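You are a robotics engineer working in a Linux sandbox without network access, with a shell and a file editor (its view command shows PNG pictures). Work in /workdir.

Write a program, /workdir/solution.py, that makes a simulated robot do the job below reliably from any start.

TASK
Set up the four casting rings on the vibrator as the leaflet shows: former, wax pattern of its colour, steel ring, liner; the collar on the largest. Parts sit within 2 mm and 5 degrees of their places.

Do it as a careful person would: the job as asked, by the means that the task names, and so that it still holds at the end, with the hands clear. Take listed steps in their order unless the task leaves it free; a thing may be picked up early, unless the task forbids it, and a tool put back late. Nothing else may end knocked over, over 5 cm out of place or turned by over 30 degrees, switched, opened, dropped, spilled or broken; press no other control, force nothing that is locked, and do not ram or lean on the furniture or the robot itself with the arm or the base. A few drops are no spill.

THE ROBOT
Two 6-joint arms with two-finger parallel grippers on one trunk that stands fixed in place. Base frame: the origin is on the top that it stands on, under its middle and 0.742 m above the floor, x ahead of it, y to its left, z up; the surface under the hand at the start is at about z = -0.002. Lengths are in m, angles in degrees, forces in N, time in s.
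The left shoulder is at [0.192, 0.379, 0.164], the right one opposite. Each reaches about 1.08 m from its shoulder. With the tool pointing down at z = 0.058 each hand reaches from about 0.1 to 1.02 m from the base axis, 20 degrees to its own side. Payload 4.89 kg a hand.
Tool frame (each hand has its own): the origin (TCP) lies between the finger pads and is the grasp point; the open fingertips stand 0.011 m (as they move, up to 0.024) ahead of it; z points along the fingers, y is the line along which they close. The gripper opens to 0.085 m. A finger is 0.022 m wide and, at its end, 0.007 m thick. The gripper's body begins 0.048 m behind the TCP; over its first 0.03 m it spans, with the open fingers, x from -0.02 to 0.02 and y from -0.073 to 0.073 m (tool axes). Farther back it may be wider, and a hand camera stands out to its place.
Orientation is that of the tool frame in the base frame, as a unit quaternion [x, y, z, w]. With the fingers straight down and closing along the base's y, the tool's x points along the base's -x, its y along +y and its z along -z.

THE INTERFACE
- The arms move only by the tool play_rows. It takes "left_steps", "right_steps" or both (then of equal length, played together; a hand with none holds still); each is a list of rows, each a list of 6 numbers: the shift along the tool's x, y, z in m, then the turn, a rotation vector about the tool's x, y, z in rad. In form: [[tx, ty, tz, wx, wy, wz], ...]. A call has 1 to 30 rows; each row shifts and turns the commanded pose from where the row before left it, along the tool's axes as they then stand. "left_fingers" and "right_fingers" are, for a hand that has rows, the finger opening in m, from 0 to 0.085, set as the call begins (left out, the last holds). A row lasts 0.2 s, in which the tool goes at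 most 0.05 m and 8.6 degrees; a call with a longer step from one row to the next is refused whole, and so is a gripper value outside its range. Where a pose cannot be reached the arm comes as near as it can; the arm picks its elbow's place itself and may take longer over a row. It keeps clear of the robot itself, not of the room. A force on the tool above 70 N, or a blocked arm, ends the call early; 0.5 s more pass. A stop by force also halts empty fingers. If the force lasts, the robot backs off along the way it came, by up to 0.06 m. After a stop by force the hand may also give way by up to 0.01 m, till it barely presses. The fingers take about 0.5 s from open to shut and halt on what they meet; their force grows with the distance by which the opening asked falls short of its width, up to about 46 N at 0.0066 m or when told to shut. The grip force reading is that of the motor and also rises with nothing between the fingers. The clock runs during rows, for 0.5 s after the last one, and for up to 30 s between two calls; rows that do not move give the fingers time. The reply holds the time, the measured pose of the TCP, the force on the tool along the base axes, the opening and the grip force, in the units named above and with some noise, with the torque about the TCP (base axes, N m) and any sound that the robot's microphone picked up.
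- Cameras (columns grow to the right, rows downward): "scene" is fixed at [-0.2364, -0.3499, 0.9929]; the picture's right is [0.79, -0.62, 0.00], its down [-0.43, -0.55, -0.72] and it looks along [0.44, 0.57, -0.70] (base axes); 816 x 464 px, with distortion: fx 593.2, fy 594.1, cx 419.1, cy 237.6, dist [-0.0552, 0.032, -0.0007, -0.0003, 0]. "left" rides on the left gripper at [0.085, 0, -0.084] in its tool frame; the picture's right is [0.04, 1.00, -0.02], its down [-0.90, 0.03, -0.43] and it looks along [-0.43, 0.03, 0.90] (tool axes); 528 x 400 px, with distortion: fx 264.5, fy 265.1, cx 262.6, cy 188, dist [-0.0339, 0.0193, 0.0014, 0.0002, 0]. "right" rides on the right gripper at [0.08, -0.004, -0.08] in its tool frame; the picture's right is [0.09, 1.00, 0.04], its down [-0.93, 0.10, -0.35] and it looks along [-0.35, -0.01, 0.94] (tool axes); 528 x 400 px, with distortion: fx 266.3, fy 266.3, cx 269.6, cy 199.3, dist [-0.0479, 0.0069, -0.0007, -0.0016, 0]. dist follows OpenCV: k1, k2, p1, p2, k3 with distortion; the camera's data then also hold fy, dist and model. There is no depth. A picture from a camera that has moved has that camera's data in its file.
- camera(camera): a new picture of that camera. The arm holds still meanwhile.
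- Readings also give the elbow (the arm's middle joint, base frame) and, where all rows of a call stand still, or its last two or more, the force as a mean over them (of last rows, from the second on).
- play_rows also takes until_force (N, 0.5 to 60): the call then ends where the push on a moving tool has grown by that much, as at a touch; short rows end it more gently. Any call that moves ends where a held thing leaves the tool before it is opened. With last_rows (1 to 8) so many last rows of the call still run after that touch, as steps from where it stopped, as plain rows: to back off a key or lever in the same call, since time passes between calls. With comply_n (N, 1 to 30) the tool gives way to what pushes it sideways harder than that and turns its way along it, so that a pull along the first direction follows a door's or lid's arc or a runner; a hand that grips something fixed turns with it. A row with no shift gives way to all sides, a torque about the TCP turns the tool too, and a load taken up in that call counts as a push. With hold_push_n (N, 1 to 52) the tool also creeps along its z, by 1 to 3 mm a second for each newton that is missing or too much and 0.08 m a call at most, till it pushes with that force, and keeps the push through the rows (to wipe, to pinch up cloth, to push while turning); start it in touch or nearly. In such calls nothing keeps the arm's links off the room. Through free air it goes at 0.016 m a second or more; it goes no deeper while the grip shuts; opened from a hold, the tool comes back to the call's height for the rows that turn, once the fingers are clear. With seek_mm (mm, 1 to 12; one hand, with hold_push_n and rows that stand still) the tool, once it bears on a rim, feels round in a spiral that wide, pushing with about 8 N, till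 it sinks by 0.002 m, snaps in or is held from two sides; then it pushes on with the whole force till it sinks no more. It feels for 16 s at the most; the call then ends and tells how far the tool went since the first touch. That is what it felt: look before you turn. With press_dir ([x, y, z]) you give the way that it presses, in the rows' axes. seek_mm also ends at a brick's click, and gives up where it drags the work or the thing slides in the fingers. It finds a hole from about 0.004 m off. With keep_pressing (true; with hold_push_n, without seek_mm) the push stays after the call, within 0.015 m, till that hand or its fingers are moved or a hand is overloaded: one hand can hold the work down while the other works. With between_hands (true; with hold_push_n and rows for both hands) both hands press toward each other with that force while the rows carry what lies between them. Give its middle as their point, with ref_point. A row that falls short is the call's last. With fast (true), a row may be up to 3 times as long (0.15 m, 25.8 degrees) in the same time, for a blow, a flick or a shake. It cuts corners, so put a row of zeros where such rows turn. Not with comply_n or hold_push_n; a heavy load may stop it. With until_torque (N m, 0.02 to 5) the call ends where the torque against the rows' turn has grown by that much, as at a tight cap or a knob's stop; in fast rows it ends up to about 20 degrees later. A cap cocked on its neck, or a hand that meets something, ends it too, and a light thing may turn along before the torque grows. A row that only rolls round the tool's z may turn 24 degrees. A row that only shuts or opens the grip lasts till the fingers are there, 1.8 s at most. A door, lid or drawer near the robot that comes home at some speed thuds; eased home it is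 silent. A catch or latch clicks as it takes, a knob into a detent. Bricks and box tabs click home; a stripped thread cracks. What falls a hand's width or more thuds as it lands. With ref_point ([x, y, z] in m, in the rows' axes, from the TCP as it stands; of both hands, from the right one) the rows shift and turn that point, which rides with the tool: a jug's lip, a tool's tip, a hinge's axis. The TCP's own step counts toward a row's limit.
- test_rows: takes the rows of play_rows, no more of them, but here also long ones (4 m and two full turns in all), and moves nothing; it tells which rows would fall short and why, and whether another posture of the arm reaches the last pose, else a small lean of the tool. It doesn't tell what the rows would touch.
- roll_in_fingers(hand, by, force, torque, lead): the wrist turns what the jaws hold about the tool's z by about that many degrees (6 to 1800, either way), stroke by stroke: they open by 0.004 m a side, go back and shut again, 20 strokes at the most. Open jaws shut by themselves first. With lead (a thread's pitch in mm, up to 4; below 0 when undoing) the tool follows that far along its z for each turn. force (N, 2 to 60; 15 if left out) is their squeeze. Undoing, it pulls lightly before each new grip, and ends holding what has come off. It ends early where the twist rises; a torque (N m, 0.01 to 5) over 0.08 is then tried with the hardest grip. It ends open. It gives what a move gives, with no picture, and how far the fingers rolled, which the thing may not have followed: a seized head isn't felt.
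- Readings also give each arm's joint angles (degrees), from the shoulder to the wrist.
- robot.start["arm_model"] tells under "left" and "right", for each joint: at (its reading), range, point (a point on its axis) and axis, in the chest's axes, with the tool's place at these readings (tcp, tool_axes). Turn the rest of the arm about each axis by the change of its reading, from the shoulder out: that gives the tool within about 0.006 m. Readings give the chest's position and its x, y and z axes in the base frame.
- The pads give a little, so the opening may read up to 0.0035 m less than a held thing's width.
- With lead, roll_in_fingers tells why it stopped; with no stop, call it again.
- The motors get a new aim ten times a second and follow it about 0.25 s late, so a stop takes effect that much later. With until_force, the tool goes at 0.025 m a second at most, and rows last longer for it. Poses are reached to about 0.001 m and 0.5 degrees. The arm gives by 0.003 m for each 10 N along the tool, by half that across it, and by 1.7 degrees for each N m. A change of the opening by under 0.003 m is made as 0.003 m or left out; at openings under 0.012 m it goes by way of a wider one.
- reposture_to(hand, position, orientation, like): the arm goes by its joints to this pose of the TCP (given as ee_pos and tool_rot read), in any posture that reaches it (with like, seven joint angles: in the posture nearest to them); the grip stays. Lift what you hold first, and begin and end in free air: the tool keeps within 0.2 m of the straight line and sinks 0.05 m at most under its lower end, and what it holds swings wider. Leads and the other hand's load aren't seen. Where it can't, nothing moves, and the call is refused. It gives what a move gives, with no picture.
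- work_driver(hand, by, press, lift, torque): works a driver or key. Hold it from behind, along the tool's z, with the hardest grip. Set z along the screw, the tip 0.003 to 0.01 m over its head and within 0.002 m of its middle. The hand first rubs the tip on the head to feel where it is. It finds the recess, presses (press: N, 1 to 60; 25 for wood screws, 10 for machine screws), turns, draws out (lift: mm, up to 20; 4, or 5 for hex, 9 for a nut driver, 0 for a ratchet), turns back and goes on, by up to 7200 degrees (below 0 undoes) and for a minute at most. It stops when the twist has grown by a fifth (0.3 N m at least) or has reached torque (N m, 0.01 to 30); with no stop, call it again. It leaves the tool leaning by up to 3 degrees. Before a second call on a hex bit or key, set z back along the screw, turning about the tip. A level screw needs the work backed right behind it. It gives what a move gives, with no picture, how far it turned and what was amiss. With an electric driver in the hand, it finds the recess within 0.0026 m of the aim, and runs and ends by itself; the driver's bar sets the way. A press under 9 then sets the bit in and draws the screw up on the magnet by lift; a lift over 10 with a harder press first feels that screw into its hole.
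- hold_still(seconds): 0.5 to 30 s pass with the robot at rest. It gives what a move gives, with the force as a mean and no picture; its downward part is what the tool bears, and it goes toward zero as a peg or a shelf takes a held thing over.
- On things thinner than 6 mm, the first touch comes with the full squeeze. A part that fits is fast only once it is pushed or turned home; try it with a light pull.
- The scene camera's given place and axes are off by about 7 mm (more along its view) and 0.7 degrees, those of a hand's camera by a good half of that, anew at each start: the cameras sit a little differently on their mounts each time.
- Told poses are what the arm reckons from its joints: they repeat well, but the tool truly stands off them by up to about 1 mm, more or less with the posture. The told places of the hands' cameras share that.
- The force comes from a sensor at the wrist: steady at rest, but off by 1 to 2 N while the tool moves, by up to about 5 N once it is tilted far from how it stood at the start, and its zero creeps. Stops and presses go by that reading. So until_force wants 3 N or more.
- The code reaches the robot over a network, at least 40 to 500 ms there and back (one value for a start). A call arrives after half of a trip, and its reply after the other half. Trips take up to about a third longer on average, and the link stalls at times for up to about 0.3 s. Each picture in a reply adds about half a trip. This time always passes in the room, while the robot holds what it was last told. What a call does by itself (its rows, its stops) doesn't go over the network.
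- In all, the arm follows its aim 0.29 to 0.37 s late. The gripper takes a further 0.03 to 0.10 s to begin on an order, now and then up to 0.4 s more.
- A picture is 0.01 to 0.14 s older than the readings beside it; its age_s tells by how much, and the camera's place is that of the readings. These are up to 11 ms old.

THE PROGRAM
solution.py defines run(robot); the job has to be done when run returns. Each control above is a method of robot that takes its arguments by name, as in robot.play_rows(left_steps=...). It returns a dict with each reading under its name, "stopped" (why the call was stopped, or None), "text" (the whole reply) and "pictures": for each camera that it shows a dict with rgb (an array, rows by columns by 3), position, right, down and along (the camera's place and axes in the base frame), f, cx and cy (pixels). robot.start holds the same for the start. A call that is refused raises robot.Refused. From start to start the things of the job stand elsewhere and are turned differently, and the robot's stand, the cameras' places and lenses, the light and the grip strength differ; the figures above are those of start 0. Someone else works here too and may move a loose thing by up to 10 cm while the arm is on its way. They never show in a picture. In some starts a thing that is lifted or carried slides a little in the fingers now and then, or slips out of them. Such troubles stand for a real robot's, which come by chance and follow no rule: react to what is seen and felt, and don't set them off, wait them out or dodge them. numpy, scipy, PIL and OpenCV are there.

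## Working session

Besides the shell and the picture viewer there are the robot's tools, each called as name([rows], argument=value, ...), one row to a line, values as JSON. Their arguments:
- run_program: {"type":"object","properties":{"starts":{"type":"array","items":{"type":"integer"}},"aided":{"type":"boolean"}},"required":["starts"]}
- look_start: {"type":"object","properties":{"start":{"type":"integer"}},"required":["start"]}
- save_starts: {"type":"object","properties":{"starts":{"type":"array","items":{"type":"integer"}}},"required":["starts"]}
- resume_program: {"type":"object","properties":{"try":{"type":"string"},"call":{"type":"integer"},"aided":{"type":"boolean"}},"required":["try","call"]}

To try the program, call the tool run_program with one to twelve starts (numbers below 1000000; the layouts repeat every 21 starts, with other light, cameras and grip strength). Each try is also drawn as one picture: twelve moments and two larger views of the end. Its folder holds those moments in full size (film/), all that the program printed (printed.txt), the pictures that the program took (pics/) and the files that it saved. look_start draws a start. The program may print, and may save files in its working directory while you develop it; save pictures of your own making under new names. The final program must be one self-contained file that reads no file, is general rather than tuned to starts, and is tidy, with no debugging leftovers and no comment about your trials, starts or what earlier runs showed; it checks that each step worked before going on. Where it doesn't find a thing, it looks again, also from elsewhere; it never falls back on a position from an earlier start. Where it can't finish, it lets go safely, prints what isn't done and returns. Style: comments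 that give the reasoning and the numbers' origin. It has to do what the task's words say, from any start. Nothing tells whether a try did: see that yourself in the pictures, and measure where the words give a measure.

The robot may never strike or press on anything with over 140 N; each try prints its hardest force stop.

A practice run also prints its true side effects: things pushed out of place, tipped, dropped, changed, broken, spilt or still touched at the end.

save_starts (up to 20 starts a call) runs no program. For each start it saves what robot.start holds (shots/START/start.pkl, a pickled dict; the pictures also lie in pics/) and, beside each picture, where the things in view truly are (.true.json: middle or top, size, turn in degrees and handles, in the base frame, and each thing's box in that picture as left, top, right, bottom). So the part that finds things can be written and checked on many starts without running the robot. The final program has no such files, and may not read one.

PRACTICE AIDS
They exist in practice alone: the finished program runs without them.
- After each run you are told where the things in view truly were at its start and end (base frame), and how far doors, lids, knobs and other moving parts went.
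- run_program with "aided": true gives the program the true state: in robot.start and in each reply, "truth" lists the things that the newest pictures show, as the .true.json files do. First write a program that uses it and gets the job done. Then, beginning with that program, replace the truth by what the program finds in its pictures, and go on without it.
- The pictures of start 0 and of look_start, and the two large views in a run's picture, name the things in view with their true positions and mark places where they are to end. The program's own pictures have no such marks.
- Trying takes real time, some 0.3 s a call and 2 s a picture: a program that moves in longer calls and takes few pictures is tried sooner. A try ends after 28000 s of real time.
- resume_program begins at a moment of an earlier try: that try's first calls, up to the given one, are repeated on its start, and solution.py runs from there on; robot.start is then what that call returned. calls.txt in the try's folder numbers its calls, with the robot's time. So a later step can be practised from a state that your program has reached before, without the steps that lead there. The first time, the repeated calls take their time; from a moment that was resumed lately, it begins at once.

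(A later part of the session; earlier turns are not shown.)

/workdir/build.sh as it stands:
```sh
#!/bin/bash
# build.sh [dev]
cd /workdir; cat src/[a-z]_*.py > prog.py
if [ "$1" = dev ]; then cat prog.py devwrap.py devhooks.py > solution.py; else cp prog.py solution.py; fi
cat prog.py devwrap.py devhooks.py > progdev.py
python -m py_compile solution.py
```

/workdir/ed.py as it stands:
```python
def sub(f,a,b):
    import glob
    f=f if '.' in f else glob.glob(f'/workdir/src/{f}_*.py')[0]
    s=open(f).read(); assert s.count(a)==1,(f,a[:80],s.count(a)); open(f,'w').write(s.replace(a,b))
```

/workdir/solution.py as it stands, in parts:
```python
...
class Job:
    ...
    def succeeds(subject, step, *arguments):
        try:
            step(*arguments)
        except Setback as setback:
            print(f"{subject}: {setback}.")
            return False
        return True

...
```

run_program(starts=[121,128,131], aided=true)

```text
start 121: the program ran to its end; ended at 1155 s after 653 calls; force stops 0; side effects: none; picture: runs/027_start121/film.png
truly, at the start (base frame, m): red rubber former middle [0.347, 0.527, 0.001], turned -85.0 degrees; red wax pattern middle [0.262, 0.591, 0.019], turned -87.0 degrees; large casting ring middle [0.452, 0.3, 0.018], turned -71.0 degrees; large ring liner middle [0.301, 0.198, 0.017], turned -87.0 degrees; blue rubber former middle [0.152, 0.526, 0.001], turned -88.0 degrees; blue wax pattern middle [0.342, 0.593, 0.019], turned -87.0 degrees; medium casting ring middle [0.278, 0.259, 0.017], turned -85.0 degrees; medium ring liner middle [0.37, 0.171, 0.015], turned -77.0 degrees; green rubber former middle [0.423, 0.503, 0.001], turned -87.0 degrees; green wax pattern middle [0.222, 0.589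, 0.019], turned -87.0 degrees; small ring liner middle [0.439, 0.189, 0.014], turned -109.0 degrees; yellow rubber former middle [0.28, 0.516, 0.001], turned -87.0 degrees; yellow wax pattern middle [0.302, 0.592, 0.019], turned -87.0 degrees; mini casting ring middle [0.379, 0.254, 0.014], turned -90.0 degrees; mini ring liner middle [0.223, 0.206, 0.012], turned -111.0 degrees; orange overflow collar middle [0.422, 0.58, 0.002], turned -165.0 degrees
truly, at the end (base frame, m): red rubber former middle [0.34, 0.437, 0.059], turned -86.0 degrees; red wax pattern middle [0.34, 0.437, 0.076], turned -87.0 degrees; large casting ring middle [0.34, 0.437, 0.083], turned -70.0 degrees; large ring liner middle [0.34, 0.437, 0.081], turned -89.0 degrees; blue rubber former middle [0.343, 0.352, 0.059], turned -88.0 degrees; blue wax pattern middle [0.343, 0.35, 0.076], turned -88.0 degrees; medium casting ring middle [0.278, 0.259, 0.017], turned -85.0 degrees; medium ring liner middle [0.37, 0.171, 0.015], turned -77.0 degrees; green rubber former middle [0.259, 0.432, 0.059], turned -87.0 degrees; green wax pattern middle [0.259, 0.432, 0.076], turned -86.0 degrees; small casting ring middle [0.156, 0.244, 0.015], turned -107.0 degrees; small ring liner middle [0.439, 0.189, 0.014], turned -109.0 degrees; yellow rubber former middle [0.264, 0.348, 0.059], turned -176.0 degrees; yellow wax pattern middle [0.264, 0.348, 0.076], turned -87.0 degrees; mini casting ring middle [0.379, 0.254, 0.014], turned -90.0 degrees; mini ring liner middle [0.223, 0.206, 0.012], turned -111.0 degrees

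start 128: the program ran to its end; ended at 1699 s after 936 calls; force stops 0; side effects: none; picture: runs/027_start128/film.png
truly, at the start (base frame, m): red rubber former middle [0.41, 0.484, 0.003], turned -95.0 degrees; red wax pattern middle [0.33, 0.556, 0.021], turned -95.0 degrees; large casting ring middle [0.494, 0.294, 0.021], turned -84.0 degrees; large ring liner middle [0.32, 0.149, 0.019], turned -102.0 degrees; blue rubber former middle [0.185, 0.44, 0.003], turned -121.0 degrees; blue wax pattern middle [0.412, 0.547, 0.021], turned -95.0 degrees; medium casting ring middle [0.209, 0.319, 0.019], turned -106.0 degrees; medium ring liner middle [0.385, 0.22, 0.017], turned -79.0 degrees; green rubber former middle [0.499, 0.438, 0.003], turned -116.0 degrees; green wax pattern middle [0.289, 0.559, 0.021], turned -95.0 degrees; small casting ring middle [0.262, 0.227, 0.017], turned -107.0 degrees; small ring liner middle [0.424, 0.099, 0.016], turned -104.0 degrees; yellow rubber former middle [0.315, 0.503, 0.003], turned -92.0 degrees; yellow wax pattern middle [0.371, 0.552, 0.021], turned -95.0 degrees; mini casting ring middle [0.458, 0.197, 0.016], turned -78.0 degrees; mini ring liner middle [0.204, 0.223, 0.014], turned -76.0 degrees
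truly, at the end (base frame, m): red rubber former middle [0.389, 0.394, 0.062], turned -94.0 degrees; red wax pattern middle [0.389, 0.394, 0.08], turned -94.0 degrees; large casting ring middle [0.389, 0.393, 0.086], turned -86.0 degrees; large ring liner middle [0.389, 0.394, 0.085], turned -102.0 degrees; blue rubber former middle [0.382, 0.308, 0.062], turned -121.0 degrees; blue wax pattern middle [0.382, 0.306, 0.08], turned -95.0 degrees; medium casting ring middle [0.209, 0.319, 0.019], turned -106.0 degrees; medium ring liner middle [0.385, 0.22, 0.017], turned -79.0 degrees; green rubber former middle [0.307, 0.4, 0.062], turned -115.0 degrees; green wax pattern middle [0.307, 0.4, 0.08], turned -93.0 degrees; small casting ring middle [0.262, 0.227, 0.017], turned -107.0 degrees; small ring liner middle [0.424, 0.099, 0.016], turned -104.0 degrees; yellow rubber former middle [0.3, 0.314, 0.062], turned -108.0 degrees; yellow wax pattern middle [0.3, 0.314, 0.08], turned -94.0 degrees; mini casting ring middle [0.458, 0.197, 0.016], turned -78.0 degrees; mini ring liner middle [0.204, 0.223, 0.014], turned -76.0 degrees

start 131: the program ran to its end; ended at 1040 s after 820 calls; force stops 0; side effects: none; picture: runs/027_start131/film.png
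truly, at the start (base frame, m): red rubber former middle [0.401, 0.376, 0.002], turned -97.0 degrees; red wax pattern middle [0.324, 0.451, 0.021], turned -97.0 degrees; large casting ring middle [0.456, 0.129, 0.02], turned -113.0 degrees; large ring liner middle [0.294, 0.054, 0.019], turned -91.0 degrees; blue rubber former middle [0.172, 0.386, 0.002], turned -105.0 degrees; blue wax pattern middle [0.405, 0.439, 0.021], turned -97.0 degrees; medium casting ring middle [0.3, 0.122, 0.019], turned -102.0 degrees; medium ring liner middle [0.368, 0.022, 0.017], turned -79.0 degrees; green rubber former middle [0.494, 0.359, 0.002], turned -93.0 degrees; green wax pattern middle [0.283, 0.456, 0.021], turned -97.0 degrees; small casting ring middle [0.136, 0.216, 0.017], turned -121.0 degrees; small ring liner middle [0.45, 0.059, 0.016], turned -84.0 degrees; yellow rubber former middle [0.257, 0.383, 0.002], turned -85.0 degrees; yellow wax pattern middle [0.365, 0.446, 0.021], turned -97.0 degrees; mini casting ring middle [0.444, 0.219, 0.016], turned -86.0 degrees; mini ring liner middle [0.176, 0.141, 0.014], turned -61.0 degrees
truly, at the end (base frame, m): red rubber former middle [0.376, 0.287, 0.062], turned -97.0 degrees; red wax pattern middle [0.376, 0.287, 0.079], turned -97.0 degrees; large casting ring middle [0.376, 0.287, 0.086], turned -114.0 degrees; large ring liner middle [0.376, 0.287, 0.084], turned -91.0 degrees; blue rubber former middle [0.366, 0.201, 0.062], turned -134.0 degrees; blue wax pattern middle [0.366, 0.199, 0.079], turned -97.0 degrees; medium casting ring middle [0.3, 0.122, 0.019], turned -102.0 degrees; medium ring liner middle [0.368, 0.022, 0.017], turned -79.0 degrees; green rubber former middle [0.295, 0.296, 0.062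], turned -93.0 degrees; green wax pattern middle [0.295, 0.296, 0.079], turned -97.0 degrees; small casting ring middle [0.136, 0.216, 0.017], turned -121.0 degrees; small ring liner middle [0.45, 0.059, 0.016], turned -84.0 degrees; yellow rubber former middle [0.284, 0.211, 0.062], turned -84.0 degrees; yellow wax pattern middle [0.284, 0.211, 0.079], turned -97.0 degrees; mini casting ring middle [0.444, 0.219, 0.016], turned -86.0 degrees; mini ring liner middle [0.18, 0.239, 0.014], turned -62.0 degrees
```

```bash
cd /workdir && for s in 121 128 131; do echo "#### $s"; awk '/== large orange collar/{f=1} f' runs/027_start$s/out.txt | grep -v "^  see \|measure#\|test_rows" | cut -c1-150; done; echo; grep -h "^The \|SEARCH" runs/027_start128/out.txt | head -8 | cut -c1-150
```

```text
#### 121
== large orange collar left w 7.0 tilt 135 pinch 4 lean 180->90 yaw -87->-90 call 463 t 794.8
  close under 1.20 read -1.1 F 7.8
  SEARCH#0 large orange collar True placed False [292. 173.  20.] 90  T[422. 580.   2.] tilt 0 age 480 cpu 5
== large orange collar left w 7.0 tilt 55 pinch 4 lean 90->0 yaw 90->93 call 513 t 894.7
  close under 1.80 read -3.0 F 9.2
  held v94 collar m 0.00 [0. 0. 0.][-0.  0. -0.]
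  held v94 collar m 0.34 [-0.  -0.6 -7.7][ 0.1  1.6 -0.3]
  held v94 collar m 0.86 [-4.1 -0.7 -6.7][ 1.3  0.5 -0.3]
  held v95 collar m 0.60 [0.1 0.1 0.2][-3.3  1.2  0.1]
  held v95 collar m 0.90 [ 0.   0.1 -0.2][-2.9  2.7  0.5]
The large orange collar: it is upside down.
  SEARCH#1 large orange collar True placed False [292. 172.  20.] 90  T[422. 580.   2.] tilt 0 age 547 cpu 4
  REVIEW lost: []
== large orange collar left w 7.0 tilt 45 pinch 4 lean 90->0 yaw -88->-87 call 593 t 1051.6
  close under 1.20 read -1.4 F 6.6
  held v107 collar m 0.27 [-0.2 -0.2 -0. ][ 0.7 -0.2 -0.5]
  held v107 collar m 0.72 [-0.  -1.  -0.4][-1.1 -2.4 -0.8]
  held v107 collar m 0.60 [-3.  -0.3  1.4][-0.7 -4.3 -0.3]
  insert False #0 height 7.5 mouth 8.0 stops [('row 4 ', 0.1415)]
  held v108 collar m 0.65 [-0.2  0.1 -0. ][-0.5 -0.  -0.5]
  held v108 collar m 0.64 [-0.   0.1 -0.2][-0.7  0.  -0.8]
  held v108 collar m 0.67 [-1.   0.2  0.1][-0.8 -0.4 -0.2]
  held v109 collar m 0.78 [-0.3 -0.1 -0.1][-0.1 -0.1 -0.7]
  held v109 collar m 0.78 [-0.  -0.2 -0.5][-0.2  0.6 -0.8]
  held v109 collar m 0.78 [-0.9 -0.  -0.3][-0.2  0.4 -0.1]
  insert True #1 height 0.6 mouth 8.0 stops [('row 6 ', 0.1348)]
  REVIEW lost: []
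Not in place: mini steel ring, small steel ring, medium steel ring, mini white liner, small white liner, medium white liner.
real 941 cpu 183 calls 653 views 115
#### 128
== large orange collar left w 7.0 tilt 135 pinch 4 lean 180->90 yaw -35->-0 call 541 t 1025.8
  close under 2.10 read -1.8 F 35.4
  SEARCH#1 large orange collar True placed False [185. 126.  22.] 90  cpu 4
== large orange collar left w 7.0 tilt 45 pinch 4 lean 90->0 yaw -167->-125 call 596 t 1140.8
  close under 1.50 read -1.1 F 32.1
  held v106 collar m 0.08 [-0. -0. -0.][ 0.1  0.  -0.1]
  held v106 collar m 0.66 [-0.  -0.7 -1.6][ 0.9 -1.8 -0.8]
  held v106 collar m 0.79 [-2.1 -0.2 -0.4][ 1.1 -3.  -0.2]
  held v107 collar m 0.48 [0.2 0.3 0.1][-1.5  0.3  0.5]
  held v107 collar m 0.64 [-0.  -0.1 -0.1][-2.9  1.4 -1. ]
  held v107 collar m 0.74 [-2.4  0.4  1.3][-2.8 -0.1 -0.5]
  insert True #0 height 1.9 mouth 8.2 stops [('row 6 ', 0.146), ('row 4 ', 0.1413)]
The large orange collar: it does not sit right.
  SEARCH#2 large orange collar True placed False [390. 394. 120.] 3  cpu 5
  REVIEW lost: []
== large orange collar left w 7.0 tilt 0 pinch 0 lean 3->0 yaw 60->55 call 676 t 1303.0
  close under 1.20 read 0.8 F 29.6
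  held v121 collar m 0.91 [-0.1  1.2 -0. ][-0.  -0.3 -0.2]
  held v122 collar m 0.99 [-0.  -0.2 -0. ][-0.1  0.1 -0.1]
The large orange collar: it is upside down.
  SEARCH#3 large orange collar True placed False [390. 394. 119.] 176  cpu 5
  REVIEW lost: []
== large orange collar left w 7.0 tilt 135 pinch 4 lean 176->90 yaw 71->60 call 747 t 1458.8
  close under 1.50 read -0.7 F 6.0
  SEARCH#4 large orange collar True placed False [199. 546.  23.] 90  cpu 4
The large orange collar: neither hand can get at it.
  REVIEW lost: []
Not in place: mini steel ring, small steel ring, medium steel ring, mini white liner, small white liner, medium white liner, large orange collar.
real 1370 cpu 324 calls 936 views 143
#### 131
== large orange collar left w 7.0 tilt 135 pinch 4 lean 180->90 yaw -52->-30 call 635 t 724.2
  close under 1.20 read -1.0 F 7.2
  SEARCH#0 large orange collar True placed False [161.  63.  23.] 90  T[161.  63.  22.] tilt 90 age 0 cpu 5
== large orange collar left w 7.0 tilt 45 pinch 4 lean 90->0 yaw 144->128 call 685 t 810.6
  close under 1.80 read -1.4 F 5.5
  held v94 collar m 0.09 [-0.   0.2 -0. ][ 0.1 -0.   0. ]
  held v94 collar m 0.58 [-0.   0.6 -3. ][-0.9  1.   0.6]
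  held v94 collar m 0.86 [-3.2  0.4 -2. ][0.2 0.2 0.3]
  held v95 collar m 0.87 [0.1 0.3 0.1][ 1.3  0.5 -0.3] T[ 0.1  0.3 -1.3] tilt 178 yaw -13.0
The large orange collar: it is upside down.
  SEARCH#1 large orange collar True placed False [163.  64.  22.] 90  T[163.  65.  22.] tilt 90 age 0 cpu 5
  REVIEW lost: []
== large orange collar left w 7.0 tilt 45 pinch 4 lean 90->0 yaw -29->-82 call 767 t 962.5
  close under 1.80 read -1.4 F 6.2
  held v107 collar m 0.31 [-0.3 -0.5 -0.1][ 0.5 -0.2 -0.7]
  held v107 collar m 0.52 [-0.  -0.4 -1. ][-1.5  0.4 -1.3]
  held v107 collar m 0.73 [-2.6 -0.  -0. ][-2.  -1.3 -0.3]
  held v108 collar m 0.65 [-0.2  0.2 -0. ][-0.  -0.2 -0.5]
  held v108 collar m 0.69 [-0.   0.2  0.1][-0.2 -0.5 -1.1]
  held v108 collar m 0.74 [-1.6  0.4  0.5][-0.5 -1.3 -0.2]
  insert True #0 height 0.2 mouth 8.2 stops []
  REVIEW lost: []
Not in place: mini steel ring, small steel ring, medium steel ring, mini white liner, small white liner, medium white liner.
real 892 cpu 185 calls 820 views 114

The large white liner: it does not sit right.
  SEARCH#0 large white liner True placed True [389. 393.  84.] 0  T[390. 393.  85.] tilt 0 age 0 cpu 8
  SEARCH#1 large orange collar True placed False [185. 126.  22.] 90  cpu 4
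The large orange collar: it does not sit right.
  SEARCH#2 large orange collar True placed False [390. 394. 120.] 3  cpu 5
The large orange collar: it is upside down.
  SEARCH#3 large orange collar True placed False [390. 394. 119.] 176  cpu 5
  SEARCH#4 large orange collar True placed False [199. 546.  23.] 90  cpu 4
```

```bash
cd /workdir && sed -i 's/^DRILL = .*/DRILL = False/' devhooks.py && python - <<'EOF'
from ed import sub
sub('a', '''place on the vibrator, lowers it in under a force guard and looks at the result.
''', '''place on the vibrator, lowers it in under a force guard and looks at the result.  A part that
has been moved, has slipped or does not sit right is searched for and taken up again as it lies.
''')
sub('i', '''    def succeeds(subject, step, *arguments):
        try:
            step(*arguments)
        except Setback as setback:
''', '''    def succeeds(subject, step, *arguments):
        """Take a step and tell of a setback.  A fit that has nothing to go on counts as one too."""
        try:
            step(*arguments)
        except (Setback, ValueError, IndexError) as setback:
''')
sub('i', '''class Job:
''', '''class Job:
    """The order of the work, and what follows a setback."""

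''')
EOF
bash build.sh && cp -r src src_028 && wc -l solution.py && awk 'length>120' solution.py | wc -l; python -m pyflakes solution.py 2>&1 | head; grep -n -i "truth\|DEV\b\|open(\|pickle\|debug\|trial\b\|start [0-9]\|run [0-9]\|practice\|TODO" solution.py; grep -n "print(" solution.py
python - <<'EOF'
import ast,re
src=open('/workdir/solution.py').read(); t=ast.parse(src)
names=set()
for n in ast.walk(t):
    if isinstance(n,(ast.FunctionDef,ast.ClassDef)): names.add(n.name)
for n in t.body:
    if isinstance(n,ast.Assign):
        for x in ast.walk(n.targets[0]):
            if isinstance(x,ast.Name): names.add(x.id)
print('unused:',[n for n in names if len(re.findall(r'\b'+n+r'\b',src))<2])
print('3+ blank lines at', [src[:m.start()].count('\n')+1 for m in re.finditer(r'\n\n\n\n',src)])
EOF
```

```text
1934 solution.py
0
python3.13: No module named pyflakes
1883:            print(f"{subject}: {setback}.")
1930:        print(f"Not in place: {', '.join(missing)}." if missing else "All four casting rings are set up.")
unused: []
3+ blank lines at []
```

run_program(starts=[210,211,212,213,214,215,216,217,218,219,220,221])

```text
start 210: the program ran to its end; ended at 1387 s after 817 calls; force stops 0; side effects: none; picture: runs/028_start210/film.png
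truly, at the start (base frame, m): red rubber former middle [0.433, 0.449, 0.008], turned -98.0 degrees; red wax pattern middle [0.357, 0.525, 0.027], turned -98.0 degrees; large casting ring middle [0.489, 0.262, 0.027], turned -115.0 degrees; large ring liner middle [0.311, 0.117, 0.025], turned -119.0 degrees; blue rubber former middle [0.23, 0.426, 0.008], turned -124.0 degrees; blue wax pattern middle [0.441, 0.511, 0.027], turned -98.0 degrees; medium casting ring middle [0.312, 0.194, 0.025], turned -95.0 degrees; medium ring liner middle [0.413, 0.177, 0.023], turned -97.0 degrees; green rubber former middle [0.516, 0.416, 0.008], turned -84.0 degrees; green wax pattern middle [0.315, 0.531, 0.027], turned -98.0 degrees; small casting ring middle [0.192, 0.287, 0.023], turned -70.0 degrees; small ring liner middle [0.449, 0.084, 0.022], turned -135.0 degrees; yellow rubber former middle [0.348, 0.469, 0.008], turned -102.0 degrees; yellow wax pattern middle [0.399, 0.519, 0.027], turned -98.0 degrees; mini casting ring middle [0.48, 0.173, 0.022], turned -80.0 degrees; mini ring liner middle [0.212, 0.177, 0.02], turned -122.0 degrees
truly, at the end (base frame, m): red rubber former middle [0.409, 0.361, 0.07], turned -98.0 degrees; red wax pattern middle [0.409, 0.362, 0.088], turned -98.0 degrees; large casting ring middle [0.409, 0.362, 0.094], turned -116.0 degrees; large ring liner middle [0.409, 0.362, 0.093], turned -119.0 degrees; blue rubber former middle [0.396, 0.273, 0.07], turned -125.0 degrees; blue wax pattern middle [0.396, 0.271, 0.088], turned -99.0 degrees; medium casting ring middle [0.397, 0.273, 0.093], turned -96.0 degrees; medium ring liner middle [0.397, 0.272, 0.091], turned -96.0 degrees; green rubber former middle [0.324, 0.373,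 0.07], turned -84.0 degrees; green wax pattern middle [0.324, 0.372, 0.088], turned -98.0 degrees; small casting ring middle [0.324, 0.372, 0.091], turned -70.0 degrees; small ring liner middle [0.324, 0.372, 0.09], turned -142.0 degrees; yellow rubber former middle [0.312, 0.284, 0.07], turned -102.0 degrees; yellow wax pattern middle [0.313, 0.284, 0.088], turned -98.0 degrees; mini casting ring middle [0.313, 0.284, 0.09], turned -77.0 degrees; mini ring liner middle [0.313, 0.285, 0.088], turned -122.0 degrees
The small white liner: it is not where it was seen.
All four casting rings are set up.

start 211: the program ran to its end; ended at 1400 s after 825 calls; force stops 0; side effects: none; picture: runs/028_start211/film.png
truly, at the start (base frame, m): red rubber former middle [0.419, 0.51, 0.005], turned -93.0 degrees; red wax pattern middle [0.337, 0.58, 0.024], turned -93.0 degrees; large casting ring middle [0.492, 0.304, 0.024], turned -91.0 degrees; large ring liner middle [0.338, 0.183, 0.022], turned -89.0 degrees; blue wax pattern middle [0.422, 0.573, 0.024], turned -93.0 degrees; medium casting ring middle [0.356, 0.249, 0.022], turned -95.0 degrees; medium ring liner middle [0.408, 0.159, 0.021], turned -79.0 degrees; green rubber former middle [0.494, 0.47, 0.005], turned -86.0 degrees; green wax pattern middle [0.294, 0.582, 0.024], turned -93.0 degrees; small casting ring middle [0.185, 0.343, 0.021], turned -65.0 degrees; small ring liner middle [0.491, 0.222, 0.019], turned -119.0 degrees; yellow wax pattern middle [0.379, 0.577, 0.024], turned -93.0 degrees; mini casting ring middle [0.422, 0.238, 0.019], turned -91.0 degrees; mini ring liner middle [0.212, 0.211, 0.017], turned -93.0 degrees; orange overflow collar middle [0.508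, 0.57, 0.007], turned 174.0 degrees; gold crown middle [0.387, 0.049, -0.001], turned -93.0 degrees
truly, at the end (base frame, m): red rubber former middle [0.402, 0.421, 0.067], turned -93.0 degrees; red wax pattern middle [0.402, 0.421, 0.086], turned -93.0 degrees; large casting ring middle [0.402, 0.421, 0.093], turned -91.0 degrees; large ring liner middle [0.401, 0.421, 0.091], turned -88.0 degrees; blue rubber former middle [0.397, 0.331, 0.067], turned -94.0 degrees; blue wax pattern middle [0.397, 0.329, 0.086], turned -94.0 degrees; medium casting ring middle [0.397, 0.331, 0.091], turned -95.0 degrees; medium ring liner middle [0.397, 0.331, 0.089], turned -81.0 degrees; green rubber former middle [0.317, 0.425, 0.067], turned -86.0 degrees; green wax pattern middle [0.317, 0.426, 0.086], turned -93.0 degrees; small casting ring middle [0.317, 0.425, 0.089], turned -96.0 degrees; small ring liner middle [0.317, 0.425, 0.088], turned -118.0 degrees; yellow rubber former middle [0.311, 0.336, 0.067], turned -94.0 degrees; yellow wax pattern middle [0.312, 0.336, 0.086], turned -93.0 degrees; mini casting ring middle [0.311, 0.336, 0.088], turned -93.0 degrees; mini ring liner middle [0.312, 0.336, 0.086], turned -93.0 degrees
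The mini steel ring: it is not where it was seen.
All four casting rings are set up.

start 212: the program ran to its end; ended at 1317 s after 803 calls; force stops 0; side effects: none; picture: runs/028_start212/film.png
truly, at the start (base frame, m): red rubber former middle [0.41, 0.484, 0.003], turned -95.0 degrees; red wax pattern middle [0.33, 0.556, 0.021], turned -95.0 degrees; large casting ring middle [0.494, 0.294, 0.021], turned -84.0 degrees; large ring liner middle [0.32, 0.149, 0.019], turned -102.0 degrees; blue rubber former middle [0.185, 0.44, 0.003], turned -121.0 degrees; blue wax pattern middle [0.412, 0.547, 0.021], turned -95.0 degrees; medium casting ring middle [0.209, 0.319, 0.019], turned -106.0 degrees; medium ring liner middle [0.385, 0.22, 0.017], turned -79.0 degrees; green rubber former middle [0.499, 0.438, 0.003], turned -116.0 degrees; green wax pattern middle [0.289, 0.559, 0.021], turned -95.0 degrees; small casting ring middle [0.262, 0.227, 0.017], turned -107.0 degrees; small ring liner middle [0.424, 0.099, 0.016], turned -104.0 degrees; yellow rubber former middle [0.315, 0.503, 0.003], turned -92.0 degrees; yellow wax pattern middle [0.371, 0.552, 0.021], turned -95.0 degrees; mini casting ring middle [0.458, 0.197, 0.016], turned -78.0 degrees; mini ring liner middle [0.204, 0.223, 0.014], turned -76.0 degrees
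truly, at the end (base frame, m): red rubber former middle [0.389, 0.393, 0.062], turned -94.0 degrees; red wax pattern middle [0.389, 0.393, 0.08], turned -94.0 degrees; large casting ring middle [0.389, 0.393, 0.086], turned -82.0 degrees; large ring liner middle [0.389, 0.393, 0.085], turned -103.0 degrees; blue rubber former middle [0.382, 0.308, 0.062], turned -121.0 degrees; blue wax pattern middle [0.382, 0.306, 0.08], turned -95.0 degrees; medium casting ring middle [0.383, 0.308, 0.085], turned -106.0 degrees; medium ring liner middle [0.383, 0.307, 0.083], turned -83.0 degrees; green rubber former middle [0.307, 0.4, 0.062], turned -111.0 degrees; green wax pattern middle [0.308, 0.4, 0.08], turned -95.0 degrees; small casting ring middle [0.307, 0.4, 0.083], turned -110.0 degrees; small ring liner middle [0.307, 0.4, 0.082], turned -113.0 degrees; yellow rubber former middle [0.3, 0.314, 0.062], turned -108.0 degrees; yellow wax pattern middle [0.3, 0.315, 0.08], turned -95.0 degrees; mini casting ring middle [0.301, 0.315, 0.082], turned -78.0 degrees; mini ring liner middle [0.3, 0.314, 0.08], turned -84.0 degrees
The medium white liner: it does not sit right.
All four casting rings are set up.

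start 213: the program ran to its end; ended at 1281 s after 769 calls; force stops 0; side effects: none; picture: runs/028_start213/film.png
truly, at the start (base frame, m): red rubber former middle [0.408, 0.465, 0.005], turned -96.0 degrees; red wax pattern middle [0.33, 0.538, 0.023], turned -96.0 degrees; large casting ring middle [0.479, 0.249, 0.022], turned -89.0 degrees; large ring liner middle [0.305, 0.127, 0.021], turned -101.0 degrees; blue rubber former middle [0.223, 0.465, 0.005], turned -106.0 degrees; blue wax pattern middle [0.411, 0.528, 0.023], turned -96.0 degrees; medium casting ring middle [0.307, 0.206, 0.021], turned -94.0 degrees; medium ring liner middle [0.395, 0.094, 0.019], turned -76.0 degrees; green rubber former middle [0.504, 0.445, 0.005], turned -97.0 degrees; green wax pattern middle [0.289, 0.542, 0.023], turned -96.0 degrees; small casting ring middle [0.185, 0.346, 0.019], turned -114.0 degrees; small ring liner middle [0.455, 0.178, 0.018], turned -100.0 degrees; yellow rubber former middle [0.299, 0.466, 0.005], turned -85.0 degrees; yellow wax pattern middle [0.37, 0.534, 0.023], turned -96.0 degrees; mini casting ring middle [0.372, 0.205, 0.018], turned -76.0 degrees; mini ring liner middle [0.176, 0.253, 0.016], turned -76.0 degrees
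truly, at the end (base frame, m): red rubber former middle [0.385, 0.374, 0.064], turned -95.0 degrees; red wax pattern middle [0.385, 0.374, 0.081], turned -95.0 degrees; large casting ring middle [0.386, 0.374, 0.088], turned -89.0 degrees; large ring liner middle [0.385, 0.374, 0.086], turned -100.0 degrees; blue rubber former middle [0.376, 0.29, 0.064], turned -108.0 degrees; blue wax pattern middle [0.376, 0.288, 0.081], turned -96.0 degrees; medium casting ring middle [0.376, 0.29, 0.086], turned -95.0 degrees; medium ring liner middle [0.376, 0.29, 0.085], turned -76.0 degrees; green rubber former middle [0.304, 0.383, 0.064], turned -96.0 degrees; green wax pattern middle [0.304, 0.383, 0.081], turned -95.0 degrees; small casting ring middle [0.304, 0.383, 0.085], turned -114.0 degrees; small ring liner middle [0.304, 0.383, 0.083], turned -99.0 degrees; yellow rubber former middle [0.295, 0.297, 0.064], turned -84.0 degrees; yellow wax pattern middle [0.295, 0.297, 0.081], turned -96.0 degrees; mini casting ring middle [0.296, 0.297, 0.083], turned -76.0 degrees; mini ring liner middle [0.296, 0.297, 0.082], turned -76.0 degrees
All four casting rings are set up.

start 214: the program ran to its end; ended at 1615 s after 909 calls; force stops 0; side effects: none; picture: runs/028_start214/film.png
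truly, at the start (base frame, m): red rubber former middle [0.521, 0.406, 0.005], turned -97.0 degrees; red wax pattern middle [0.351, 0.569, 0.022], turned -96.0 degrees; large casting ring middle [0.482, 0.268, 0.021], turned -114.0 degrees; large ring liner middle [0.325, 0.172, 0.02], turned -104.0 degrees; blue rubber former middle [0.244, 0.516, 0.005], turned -89.0 degrees; blue wax pattern middle [0.426, 0.56, 0.022], turned -96.0 degrees; medium casting ring middle [0.337, 0.239, 0.02], turned -94.0 degrees; medium ring liner middle [0.396, 0.244, 0.018], turned -101.0 degrees; green rubber former middle [0.459, 0.479, 0.005], turned -87.0 degrees; green wax pattern middle [0.313, 0.573, 0.022], turned -96.0 degrees; small casting ring middle [0.169, 0.311, 0.018], turned -86.0 degrees; small ring liner middle [0.448, 0.108, 0.017], turned -109.0 degrees; yellow rubber former middle [0.222, 0.435, 0.005], turned -112.0 degrees; yellow wax pattern middle [0.389, 0.565, 0.022], turned -96.0 degrees; mini casting ring middle [0.495, 0.34, 0.017], turned -110.0 degrees; mini ring liner middle [0.283, 0.245, 0.015], turned -80.0 degrees
truly, at the end (base frame, m): red rubber former middle [0.401, 0.404, 0.059], turned -97.0 degrees; red wax pattern middle [0.401, 0.403, 0.075], turned -96.0 degrees; large casting ring middle [0.402, 0.403, 0.081], turned -114.0 degrees; large ring liner middle [0.402, 0.403, 0.08], turned -105.0 degrees; blue rubber former middle [0.394, 0.324, 0.059], turned -89.0 degrees; blue wax pattern middle [0.393, 0.322, 0.075], turned -97.0 degrees; medium casting ring middle [0.394, 0.324, 0.08], turned -95.0 degrees; medium ring liner middle [0.394, 0.324, 0.079], turned -102.0 degrees; green rubber former middle [0.326, 0.411, 0.059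], turned -86.0 degrees; green wax pattern middle [0.326, 0.411, 0.075], turned -95.0 degrees; small casting ring middle [0.327, 0.411, 0.079], turned -86.0 degrees; small ring liner middle [0.327, 0.411, 0.077], turned -108.0 degrees; yellow rubber former middle [0.318, 0.331, 0.059], turned -112.0 degrees; yellow wax pattern middle [0.318, 0.331, 0.075], turned -96.0 degrees; mini casting ring middle [0.317, 0.332, 0.077], turned -109.0 degrees; mini ring liner middle [0.317, 0.332, 0.076], turned -80.0 degrees
The large red former: it slid in the fingers as it was lifted.
All four casting rings are set up.

start 215: the program ran to its end; ended at 1266 s after 1207 calls; force stops 0; side effects: none; picture: runs/028_start215/film.png
truly, at the start (base frame, m): red rubber former middle [0.401, 0.376, 0.002], turned -97.0 degrees; red wax pattern middle [0.324, 0.451, 0.021], turned -97.0 degrees; large casting ring middle [0.456, 0.129, 0.02], turned -113.0 degrees; large ring liner middle [0.294, 0.054, 0.019], turned -91.0 degrees; blue rubber former middle [0.172, 0.386, 0.002], turned -105.0 degrees; blue wax pattern middle [0.405, 0.439, 0.021], turned -97.0 degrees; medium casting ring middle [0.3, 0.122, 0.019], turned -102.0 degrees; medium ring liner middle [0.368, 0.022, 0.017], turned -79.0 degrees; green rubber former middle [0.494, 0.359, 0.002], turned -93.0 degrees; green wax pattern middle [0.283, 0.456, 0.021], turned -97.0 degrees; small casting ring middle [0.136, 0.216, 0.017], turned -121.0 degrees; small ring liner middle [0.45, 0.059, 0.016], turned -84.0 degrees; yellow rubber former middle [0.257, 0.383, 0.002], turned -85.0 degrees; yellow wax pattern middle [0.365, 0.446, 0.021], turned -97.0 degrees; mini casting ring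 middle [0.444, 0.219, 0.016], turned -86.0 degrees; mini ring liner middle [0.176, 0.141, 0.014], turned -61.0 degrees
truly, at the end (base frame, m): red rubber former middle [0.377, 0.287, 0.062], turned -97.0 degrees; red wax pattern middle [0.377, 0.286, 0.079], turned -97.0 degrees; large casting ring middle [0.377, 0.287, 0.086], turned -114.0 degrees; large ring liner middle [0.377, 0.287, 0.084], turned -89.0 degrees; blue rubber former middle [0.366, 0.201, 0.062], turned -104.0 degrees; blue wax pattern middle [0.366, 0.199, 0.079], turned -97.0 degrees; medium casting ring middle [0.367, 0.201, 0.084], turned -102.0 degrees; medium ring liner middle [0.367, 0.201, 0.083], turned -79.0 degrees; green rubber former middle [0.295, 0.296, 0.062], turned -93.0 degrees; green wax pattern middle [0.295, 0.296, 0.079], turned -98.0 degrees; small casting ring middle [0.295, 0.296, 0.083], turned -122.0 degrees; small ring liner middle [0.296, 0.296, 0.081], turned -84.0 degrees; yellow rubber former middle [0.284, 0.211, 0.062], turned -82.0 degrees; yellow wax pattern middle [0.284, 0.211, 0.079], turned -95.0 degrees; mini casting ring middle [0.285, 0.212, 0.081], turned -94.0 degrees; mini ring liner middle [0.284, 0.212, 0.08], turned -63.0 degrees
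The mini steel ring: it slipped out of the fingers.
All four casting rings are set up.

start 216: the program ran to its end; ended at 1319 s after 874 calls; force stops 0; side effects: none; picture: runs/028_start216/film.png
truly, at the start (base frame, m): red rubber former middle [0.407, 0.493, 0.004], turned -93.0 degrees; red wax pattern middle [0.325, 0.562, 0.022], turned -93.0 degrees; large casting ring middle [0.492, 0.316, 0.021], turned -97.0 degrees; large ring liner middle [0.254, 0.228, 0.02], turned -65.0 degrees; blue rubber former middle [0.209, 0.443, 0.004], turned -81.0 degrees; blue wax pattern middle [0.405, 0.557, 0.022], turned -93.0 degrees; medium casting ring middle [0.349, 0.223, 0.02], turned -84.0 degrees; medium ring liner middle [0.32, 0.148, 0.018], turned -113.0 degrees; green rubber former middle [0.482, 0.396, 0.004], turned -96.0 degrees; small casting ring middle [0.153, 0.347, 0.018], turned -95.0 degrees; small ring liner middle [0.486, 0.195, 0.017], turned -66.0 degrees; yellow rubber former middle [0.341, 0.482, 0.004], turned -92.0 degrees; yellow wax pattern middle [0.365, 0.56, 0.022], turned -93.0 degrees; mini casting ring middle [0.426, 0.209, 0.017], turned -93.0 degrees; mini ring liner middle [0.198, 0.153, 0.015], turned -83.0 degrees; orange overflow collar middle [0.479, 0.504, 0.005], turned 164.0 degrees
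truly, at the end (base frame, m): red rubber former middle [0.387, 0.4, 0.062], turned -93.0 degrees; red wax pattern middle [0.387, 0.401, 0.079], turned -92.0 degrees; large casting ring middle [0.388, 0.4, 0.085], turned -97.0 degrees; large ring liner middle [0.388, 0.4, 0.084], turned -67.0 degrees; blue rubber former middle [0.383, 0.317, 0.062], turned -81.0 degrees; blue wax pattern middle [0.383, 0.316, 0.079], turned -93.0 degrees; medium casting ring middle [0.383, 0.317, 0.084], turned -84.0 degrees; medium ring liner middle [0.383, 0.317, 0.082], turned -112.0 degrees; green rubber former middle [0.309, 0.405, 0.062], turned -96.0 degrees; green wax pattern middle [0.309, 0.404, 0.079], turned -92.0 degrees; small casting ring middle [0.309, 0.404, 0.082], turned -95.0 degrees; small ring liner middle [0.309, 0.404, 0.081], turned -65.0 degrees; yellow rubber former middle [0.305, 0.321, 0.062], turned -92.0 degrees; yellow wax pattern middle [0.305, 0.321, 0.079], turned -92.0 degrees; mini casting ring middle [0.305, 0.321, 0.081], turned -93.0 degrees; mini ring liner middle [0.305, 0.321, 0.079], turned -82.0 degrees
The medium white liner: it does not sit right.
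The medium white liner: the jaws did not close on it.
All four casting rings are set up.

start 217: the program ran to its end; ended at 1510 s after 849 calls; force stops 0; side effects: none; picture: runs/028_start217/film.png
truly, at the start (base frame, m): red rubber former middle [0.482, 0.408, 0.009], turned -93.0 degrees; red wax pattern middle [0.333, 0.565, 0.027], turned -94.0 degrees; large casting ring middle [0.477, 0.219, 0.026], turned -104.0 degrees; large ring liner middle [0.306, 0.161, 0.025], turned -114.0 degrees; blue rubber former middle [0.205, 0.455, 0.009], turned -114.0 degrees; blue wax pattern middle [0.412, 0.559, 0.027], turned -94.0 degrees; medium casting ring middle [0.223, 0.35, 0.025], turned -87.0 degrees; medium ring liner middle [0.36, 0.227, 0.023], turned -77.0 degrees; green rubber former middle [0.437, 0.488, 0.009], turned -108.0 degrees; green wax pattern middle [0.294, 0.568, 0.027], turned -94.0 degrees; small casting ring middle [0.238, 0.251, 0.023], turned -98.0 degrees; small ring liner middle [0.463, 0.156, 0.022], turned -107.0 degrees; yellow rubber former middle [0.352, 0.503, 0.009], turned -112.0 degrees; yellow wax pattern middle [0.373, 0.563, 0.027], turned -94.0 degrees; mini casting ring middle [0.468, 0.307, 0.022], turned -88.0 degrees; mini ring liner middle [0.235, 0.151, 0.02], turned -78.0 degrees
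truly, at the end (base frame, m): red rubber former middle [0.393, 0.403, 0.066], turned -94.0 degrees; red wax pattern middle [0.393, 0.403, 0.083], turned -93.0 degrees; large casting ring middle [0.393, 0.403, 0.089], turned -105.0 degrees; large ring liner middle [0.393, 0.403, 0.088], turned -114.0 degrees; blue rubber former middle [0.388, 0.32, 0.066], turned -112.0 degrees; blue wax pattern middle [0.387, 0.318, 0.083], turned -94.0 degrees; medium casting ring middle [0.388, 0.32, 0.088], turned -87.0 degrees; medium ring liner middle [0.387, 0.32, 0.086], turned -78.0 degrees; green rubber former middle [0.314, 0.408, 0.066], turned -107.0 degrees; green wax pattern middle [0.314, 0.408, 0.083], turned -93.0 degrees; small casting ring middle [0.314, 0.408, 0.086], turned -97.0 degrees; small ring liner middle [0.313, 0.408, 0.085], turned -113.0 degrees; yellow rubber former middle [0.309, 0.325, 0.066], turned -111.0 degrees; yellow wax pattern middle [0.309, 0.325, 0.083], turned -94.0 degrees; mini casting ring middle [0.309, 0.325, 0.085], turned -87.0 degrees; mini ring liner middle [0.309, 0.325, 0.083], turned -80.0 degrees
The small steel ring: it slipped out of the fingers.
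The medium white liner: it does not sit right.
All four casting rings are set up.

start 218: the program ran to its end; ended at 1270 s after 819 calls; force stops 0; side effects: none; picture: runs/028_start218/film.png
truly, at the start (base frame, m): red rubber former middle [0.408, 0.465, 0.004], turned -97.0 degrees; red wax pattern middle [0.33, 0.539, 0.023], turned -97.0 degrees; large casting ring middle [0.449, 0.194, 0.023], turned -97.0 degrees; large ring liner middle [0.275, 0.208, 0.021], turned -96.0 degrees; blue rubber former middle [0.202, 0.495, 0.004], turned -82.0 degrees; blue wax pattern middle [0.414, 0.528, 0.023], turned -97.0 degrees; medium casting ring middle [0.2, 0.294, 0.021], turned -82.0 degrees; medium ring liner middle [0.34, 0.131, 0.019], turned -120.0 degrees; green rubber former middle [0.483, 0.407, 0.004], turned -85.0 degrees; green wax pattern middle [0.289, 0.544, 0.023], turned -97.0 degrees; small casting ring middle [0.179, 0.227, 0.019], turned -105.0 degrees; small ring liner middle [0.459, 0.127, 0.018], turned -96.0 degrees; yellow rubber former middle [0.338, 0.464, 0.004], turned -102.0 degrees; yellow wax pattern middle [0.372, 0.534, 0.023], turned -97.0 degrees; mini casting ring middle [0.357, 0.195, 0.018], turned -123.0 degrees; mini ring liner middle [0.161, 0.14, 0.016], turned -128.0 degrees
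truly, at the end (base frame, m): red rubber former middle [0.386, 0.376, 0.065], turned -96.0 degrees; red wax pattern middle [0.385, 0.375, 0.083], turned -97.0 degrees; large casting ring middle [0.386, 0.376, 0.09], turned -98.0 degrees; large ring liner middle [0.386, 0.376, 0.088], turned -96.0 degrees; blue rubber former middle [0.376, 0.288, 0.065], turned -143.0 degrees; blue wax pattern middle [0.375, 0.286, 0.083], turned -98.0 degrees; medium casting ring middle [0.376, 0.288, 0.088], turned -83.0 degrees; medium ring liner middle [0.376, 0.288, 0.087], turned -120.0 degrees; green rubber former middle [0.302, 0.385, 0.065], turned -86.0 degrees; green wax pattern middle [0.302, 0.386, 0.083], turned -96.0 degrees; small casting ring middle [0.303, 0.385, 0.087], turned -106.0 degrees; small ring liner middle [0.303, 0.385, 0.085], turned -97.0 degrees; yellow rubber former middle [0.292, 0.298, 0.065], turned -116.0 degrees; yellow wax pattern middle [0.292, 0.298, 0.083], turned -97.0 degrees; mini casting ring middle [0.293, 0.298, 0.085], turned -124.0 degrees; mini ring liner middle [0.293, 0.298, 0.084], turned -129.0 degrees
The large orange collar: it is not where it was seen.
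All four casting rings are set up.

start 219: the program ran to its end; ended at 1499 s after 788 calls; force stops 0; side effects: none; picture: runs/028_start219/film.png
truly, at the start (base frame, m): red rubber former middle [0.442, 0.473, 0.005], turned -98.0 degrees; red wax pattern middle [0.366, 0.549, 0.023], turned -98.0 degrees; large casting ring middle [0.492, 0.236, 0.023], turned -95.0 degrees; large ring liner middle [0.334, 0.141, 0.021], turned -93.0 degrees; blue rubber former middle [0.222, 0.503, 0.005], turned -82.0 degrees; blue wax pattern middle [0.447, 0.536, 0.023], turned -98.0 degrees; medium casting ring middle [0.336, 0.22, 0.021], turned -98.0 degrees; medium ring liner middle [0.406, 0.138, 0.02], turned -78.0 degrees; green rubber former middle [0.518, 0.428, 0.005], turned -70.0 degrees; green wax pattern middle [0.325, 0.555, 0.023], turned -98.0 degrees; small casting ring middle [0.229, 0.287, 0.02], turned -119.0 degrees; small ring liner middle [0.477, 0.098, 0.018], turned -105.0 degrees; yellow rubber former middle [0.238, 0.422, 0.005], turned -64.0 degrees; yellow wax pattern middle [0.406, 0.544, 0.023], turned -98.0 degrees; mini casting ring middle [0.419, 0.212, 0.018], turned -88.0 degrees; mini ring liner middle [0.21, 0.194, 0.017], turned -133.0 degrees
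truly, at the end (base frame, m): red rubber former middle [0.414, 0.384, 0.064], turned -98.0 degrees; red wax pattern middle [0.414, 0.384, 0.082], turned -97.0 degrees; large casting ring middle [0.415, 0.384, 0.088], turned -94.0 degrees; large ring liner middle [0.414, 0.384, 0.087], turned -93.0 degrees; blue rubber former middle [0.403, 0.298, 0.064], turned -83.0 degrees; blue wax pattern middle [0.403, 0.297, 0.082], turned -98.0 degrees; medium casting ring middle [0.404, 0.299, 0.087], turned -98.0 degrees; medium ring liner middle [0.404, 0.299, 0.085], turned -79.0 degrees; green rubber former middle [0.334, 0.395, 0.064], turned -70.0 degrees; green wax pattern middle [0.334, 0.395, 0.082], turned -99.0 degrees; small casting ring middle [0.335, 0.396, 0.085], turned -117.0 degrees; small ring liner middle [0.335, 0.396, 0.084], turned -105.0 degrees; yellow rubber former middle [0.322, 0.31, 0.064], turned -64.0 degrees; yellow wax pattern middle [0.322, 0.31, 0.082], turned -98.0 degrees; mini casting ring middle [0.322, 0.31, 0.084], turned -88.0 degrees; mini ring liner middle [0.323, 0.31, 0.082], turned -132.0 degrees
All four casting rings are set up.

start 220: the program ran to its end; ended at 1284 s after 957 calls; force stops 0; side effects: none; picture: runs/028_start220/film.png
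truly, at the start (base frame, m): red rubber former middle [0.512, 0.394, 0.006], turned -73.0 degrees; red wax pattern middle [0.365, 0.551, 0.023], turned -98.0 degrees; large casting ring middle [0.487, 0.25, 0.022], turned -89.0 degrees; large ring liner middle [0.338, 0.132, 0.021], turned -105.0 degrees; blue rubber former middle [0.225, 0.496, 0.006], turned -119.0 degrees; blue wax pattern middle [0.438, 0.54, 0.023], turned -98.0 degrees; medium casting ring middle [0.347, 0.23, 0.021], turned -126.0 degrees; medium ring liner middle [0.424, 0.16, 0.019], turned -87.0 degrees; green rubber former middle [0.518, 0.465, 0.006], turned -98.0 degrees; green wax pattern middle [0.328, 0.556, 0.023], turned -98.0 degrees; small casting ring middle [0.188, 0.252, 0.019], turned -87.0 degrees; small ring liner middle [0.499, 0.137, 0.018], turned -135.0 degrees; yellow rubber former middle [0.228, 0.39, 0.006], turned -66.0 degrees; yellow wax pattern middle [0.401, 0.547, 0.023], turned -98.0 degrees; mini casting ring middle [0.473, 0.331, 0.018], turned -119.0 degrees; mini ring liner middle [0.177, 0.163, 0.017], turned -62.0 degrees
truly, at the end (base frame, m): red rubber former middle [0.408, 0.383, 0.06], turned -67.0 degrees; red wax pattern middle [0.408, 0.384, 0.076], turned -98.0 degrees; large casting ring middle [0.408, 0.384, 0.082], turned -88.0 degrees; large ring liner middle [0.408, 0.383, 0.08], turned -106.0 degrees; blue rubber former middle [0.398, 0.306, 0.06], turned -156.0 degrees; blue wax pattern middle [0.397, 0.305, 0.076], turned -98.0 degrees; medium casting ring middle [0.398, 0.306, 0.08], turned -128.0 degrees; medium ring liner middle [0.397, 0.307, 0.079], turned -86.0 degrees; green rubber former middle [0.335, 0.393, 0.06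], turned -97.0 degrees; green wax pattern middle [0.335, 0.393, 0.076], turned -96.0 degrees; small casting ring middle [0.336, 0.393, 0.079], turned -88.0 degrees; small ring liner middle [0.336, 0.393, 0.077], turned -133.0 degrees; yellow rubber former middle [0.325, 0.316, 0.06], turned -67.0 degrees; yellow wax pattern middle [0.324, 0.316, 0.076], turned -98.0 degrees; mini casting ring middle [0.324, 0.316, 0.077], turned -119.0 degrees; mini ring liner middle [0.325, 0.316, 0.076], turned -64.0 degrees
The medium blue former: it slid in the fingers as it was lifted.
The large red former: it does not go in.
All four casting rings are set up.

start 221: the program ran to its end; ended at 1259 s after 804 calls; force stops 0; side effects: none; picture: runs/028_start221/film.png
truly, at the start (base frame, m): red rubber former middle [0.394, 0.522, 0.008], turned -92.0 degrees; red wax pattern middle [0.311, 0.591, 0.027], turned -92.0 degrees; large casting ring middle [0.458, 0.308, 0.026], turned -77.0 degrees; large ring liner middle [0.323, 0.174, 0.025], turned -99.0 degrees; blue rubber former middle [0.199, 0.468, 0.008], turned -80.0 degrees; blue wax pattern middle [0.393, 0.586, 0.027], turned -92.0 degrees; medium casting ring middle [0.32, 0.258, 0.025], turned -98.0 degrees; medium ring liner middle [0.399, 0.196, 0.023], turned -99.0 degrees; green rubber former middle [0.461, 0.432, 0.008], turned -88.0 degrees; green wax pattern middle [0.271, 0.593, 0.027], turned -92.0 degrees; small casting ring middle [0.186, 0.367, 0.023], turned -117.0 degrees; small ring liner middle [0.443, 0.127, 0.022], turned -114.0 degrees; yellow rubber former middle [0.293, 0.537, 0.008], turned -89.0 degrees; yellow wax pattern middle [0.352, 0.589, 0.027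], turned -92.0 degrees; mini casting ring middle [0.388, 0.258, 0.022], turned -101.0 degrees; mini ring liner middle [0.234, 0.256, 0.02], turned -70.0 degrees
truly, at the end (base frame, m): red rubber former middle [0.377, 0.432, 0.068], turned -94.0 degrees; red wax pattern middle [0.376, 0.432, 0.085], turned -92.0 degrees; large casting ring middle [0.377, 0.432, 0.092], turned -76.0 degrees; large ring liner middle [0.376, 0.432, 0.09], turned -99.0 degrees; blue rubber former middle [0.372, 0.345, 0.068], turned -111.0 degrees; blue wax pattern middle [0.372, 0.344, 0.085], turned -94.0 degrees; medium casting ring middle [0.372, 0.345, 0.09], turned -99.0 degrees; medium ring liner middle [0.373, 0.346, 0.089], turned -100.0 degrees; green rubber former middle [0.295, 0.434, 0.068], turned -88.0 degrees; green wax pattern middle [0.294, 0.434, 0.085], turned -92.0 degrees; small casting ring middle [0.295, 0.434, 0.089], turned -116.0 degrees; small ring liner middle [0.296, 0.433, 0.087], turned -113.0 degrees; yellow rubber former middle [0.291, 0.349, 0.068], turned -90.0 degrees; yellow wax pattern middle [0.291, 0.349, 0.085], turned -92.0 degrees; mini casting ring middle [0.291, 0.35, 0.087], turned -102.0 degrees; mini ring liner middle [0.291, 0.35, 0.085], turned -69.0 degrees
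The large red former: it slipped out of the fingers.
All four casting rings are set up.
```

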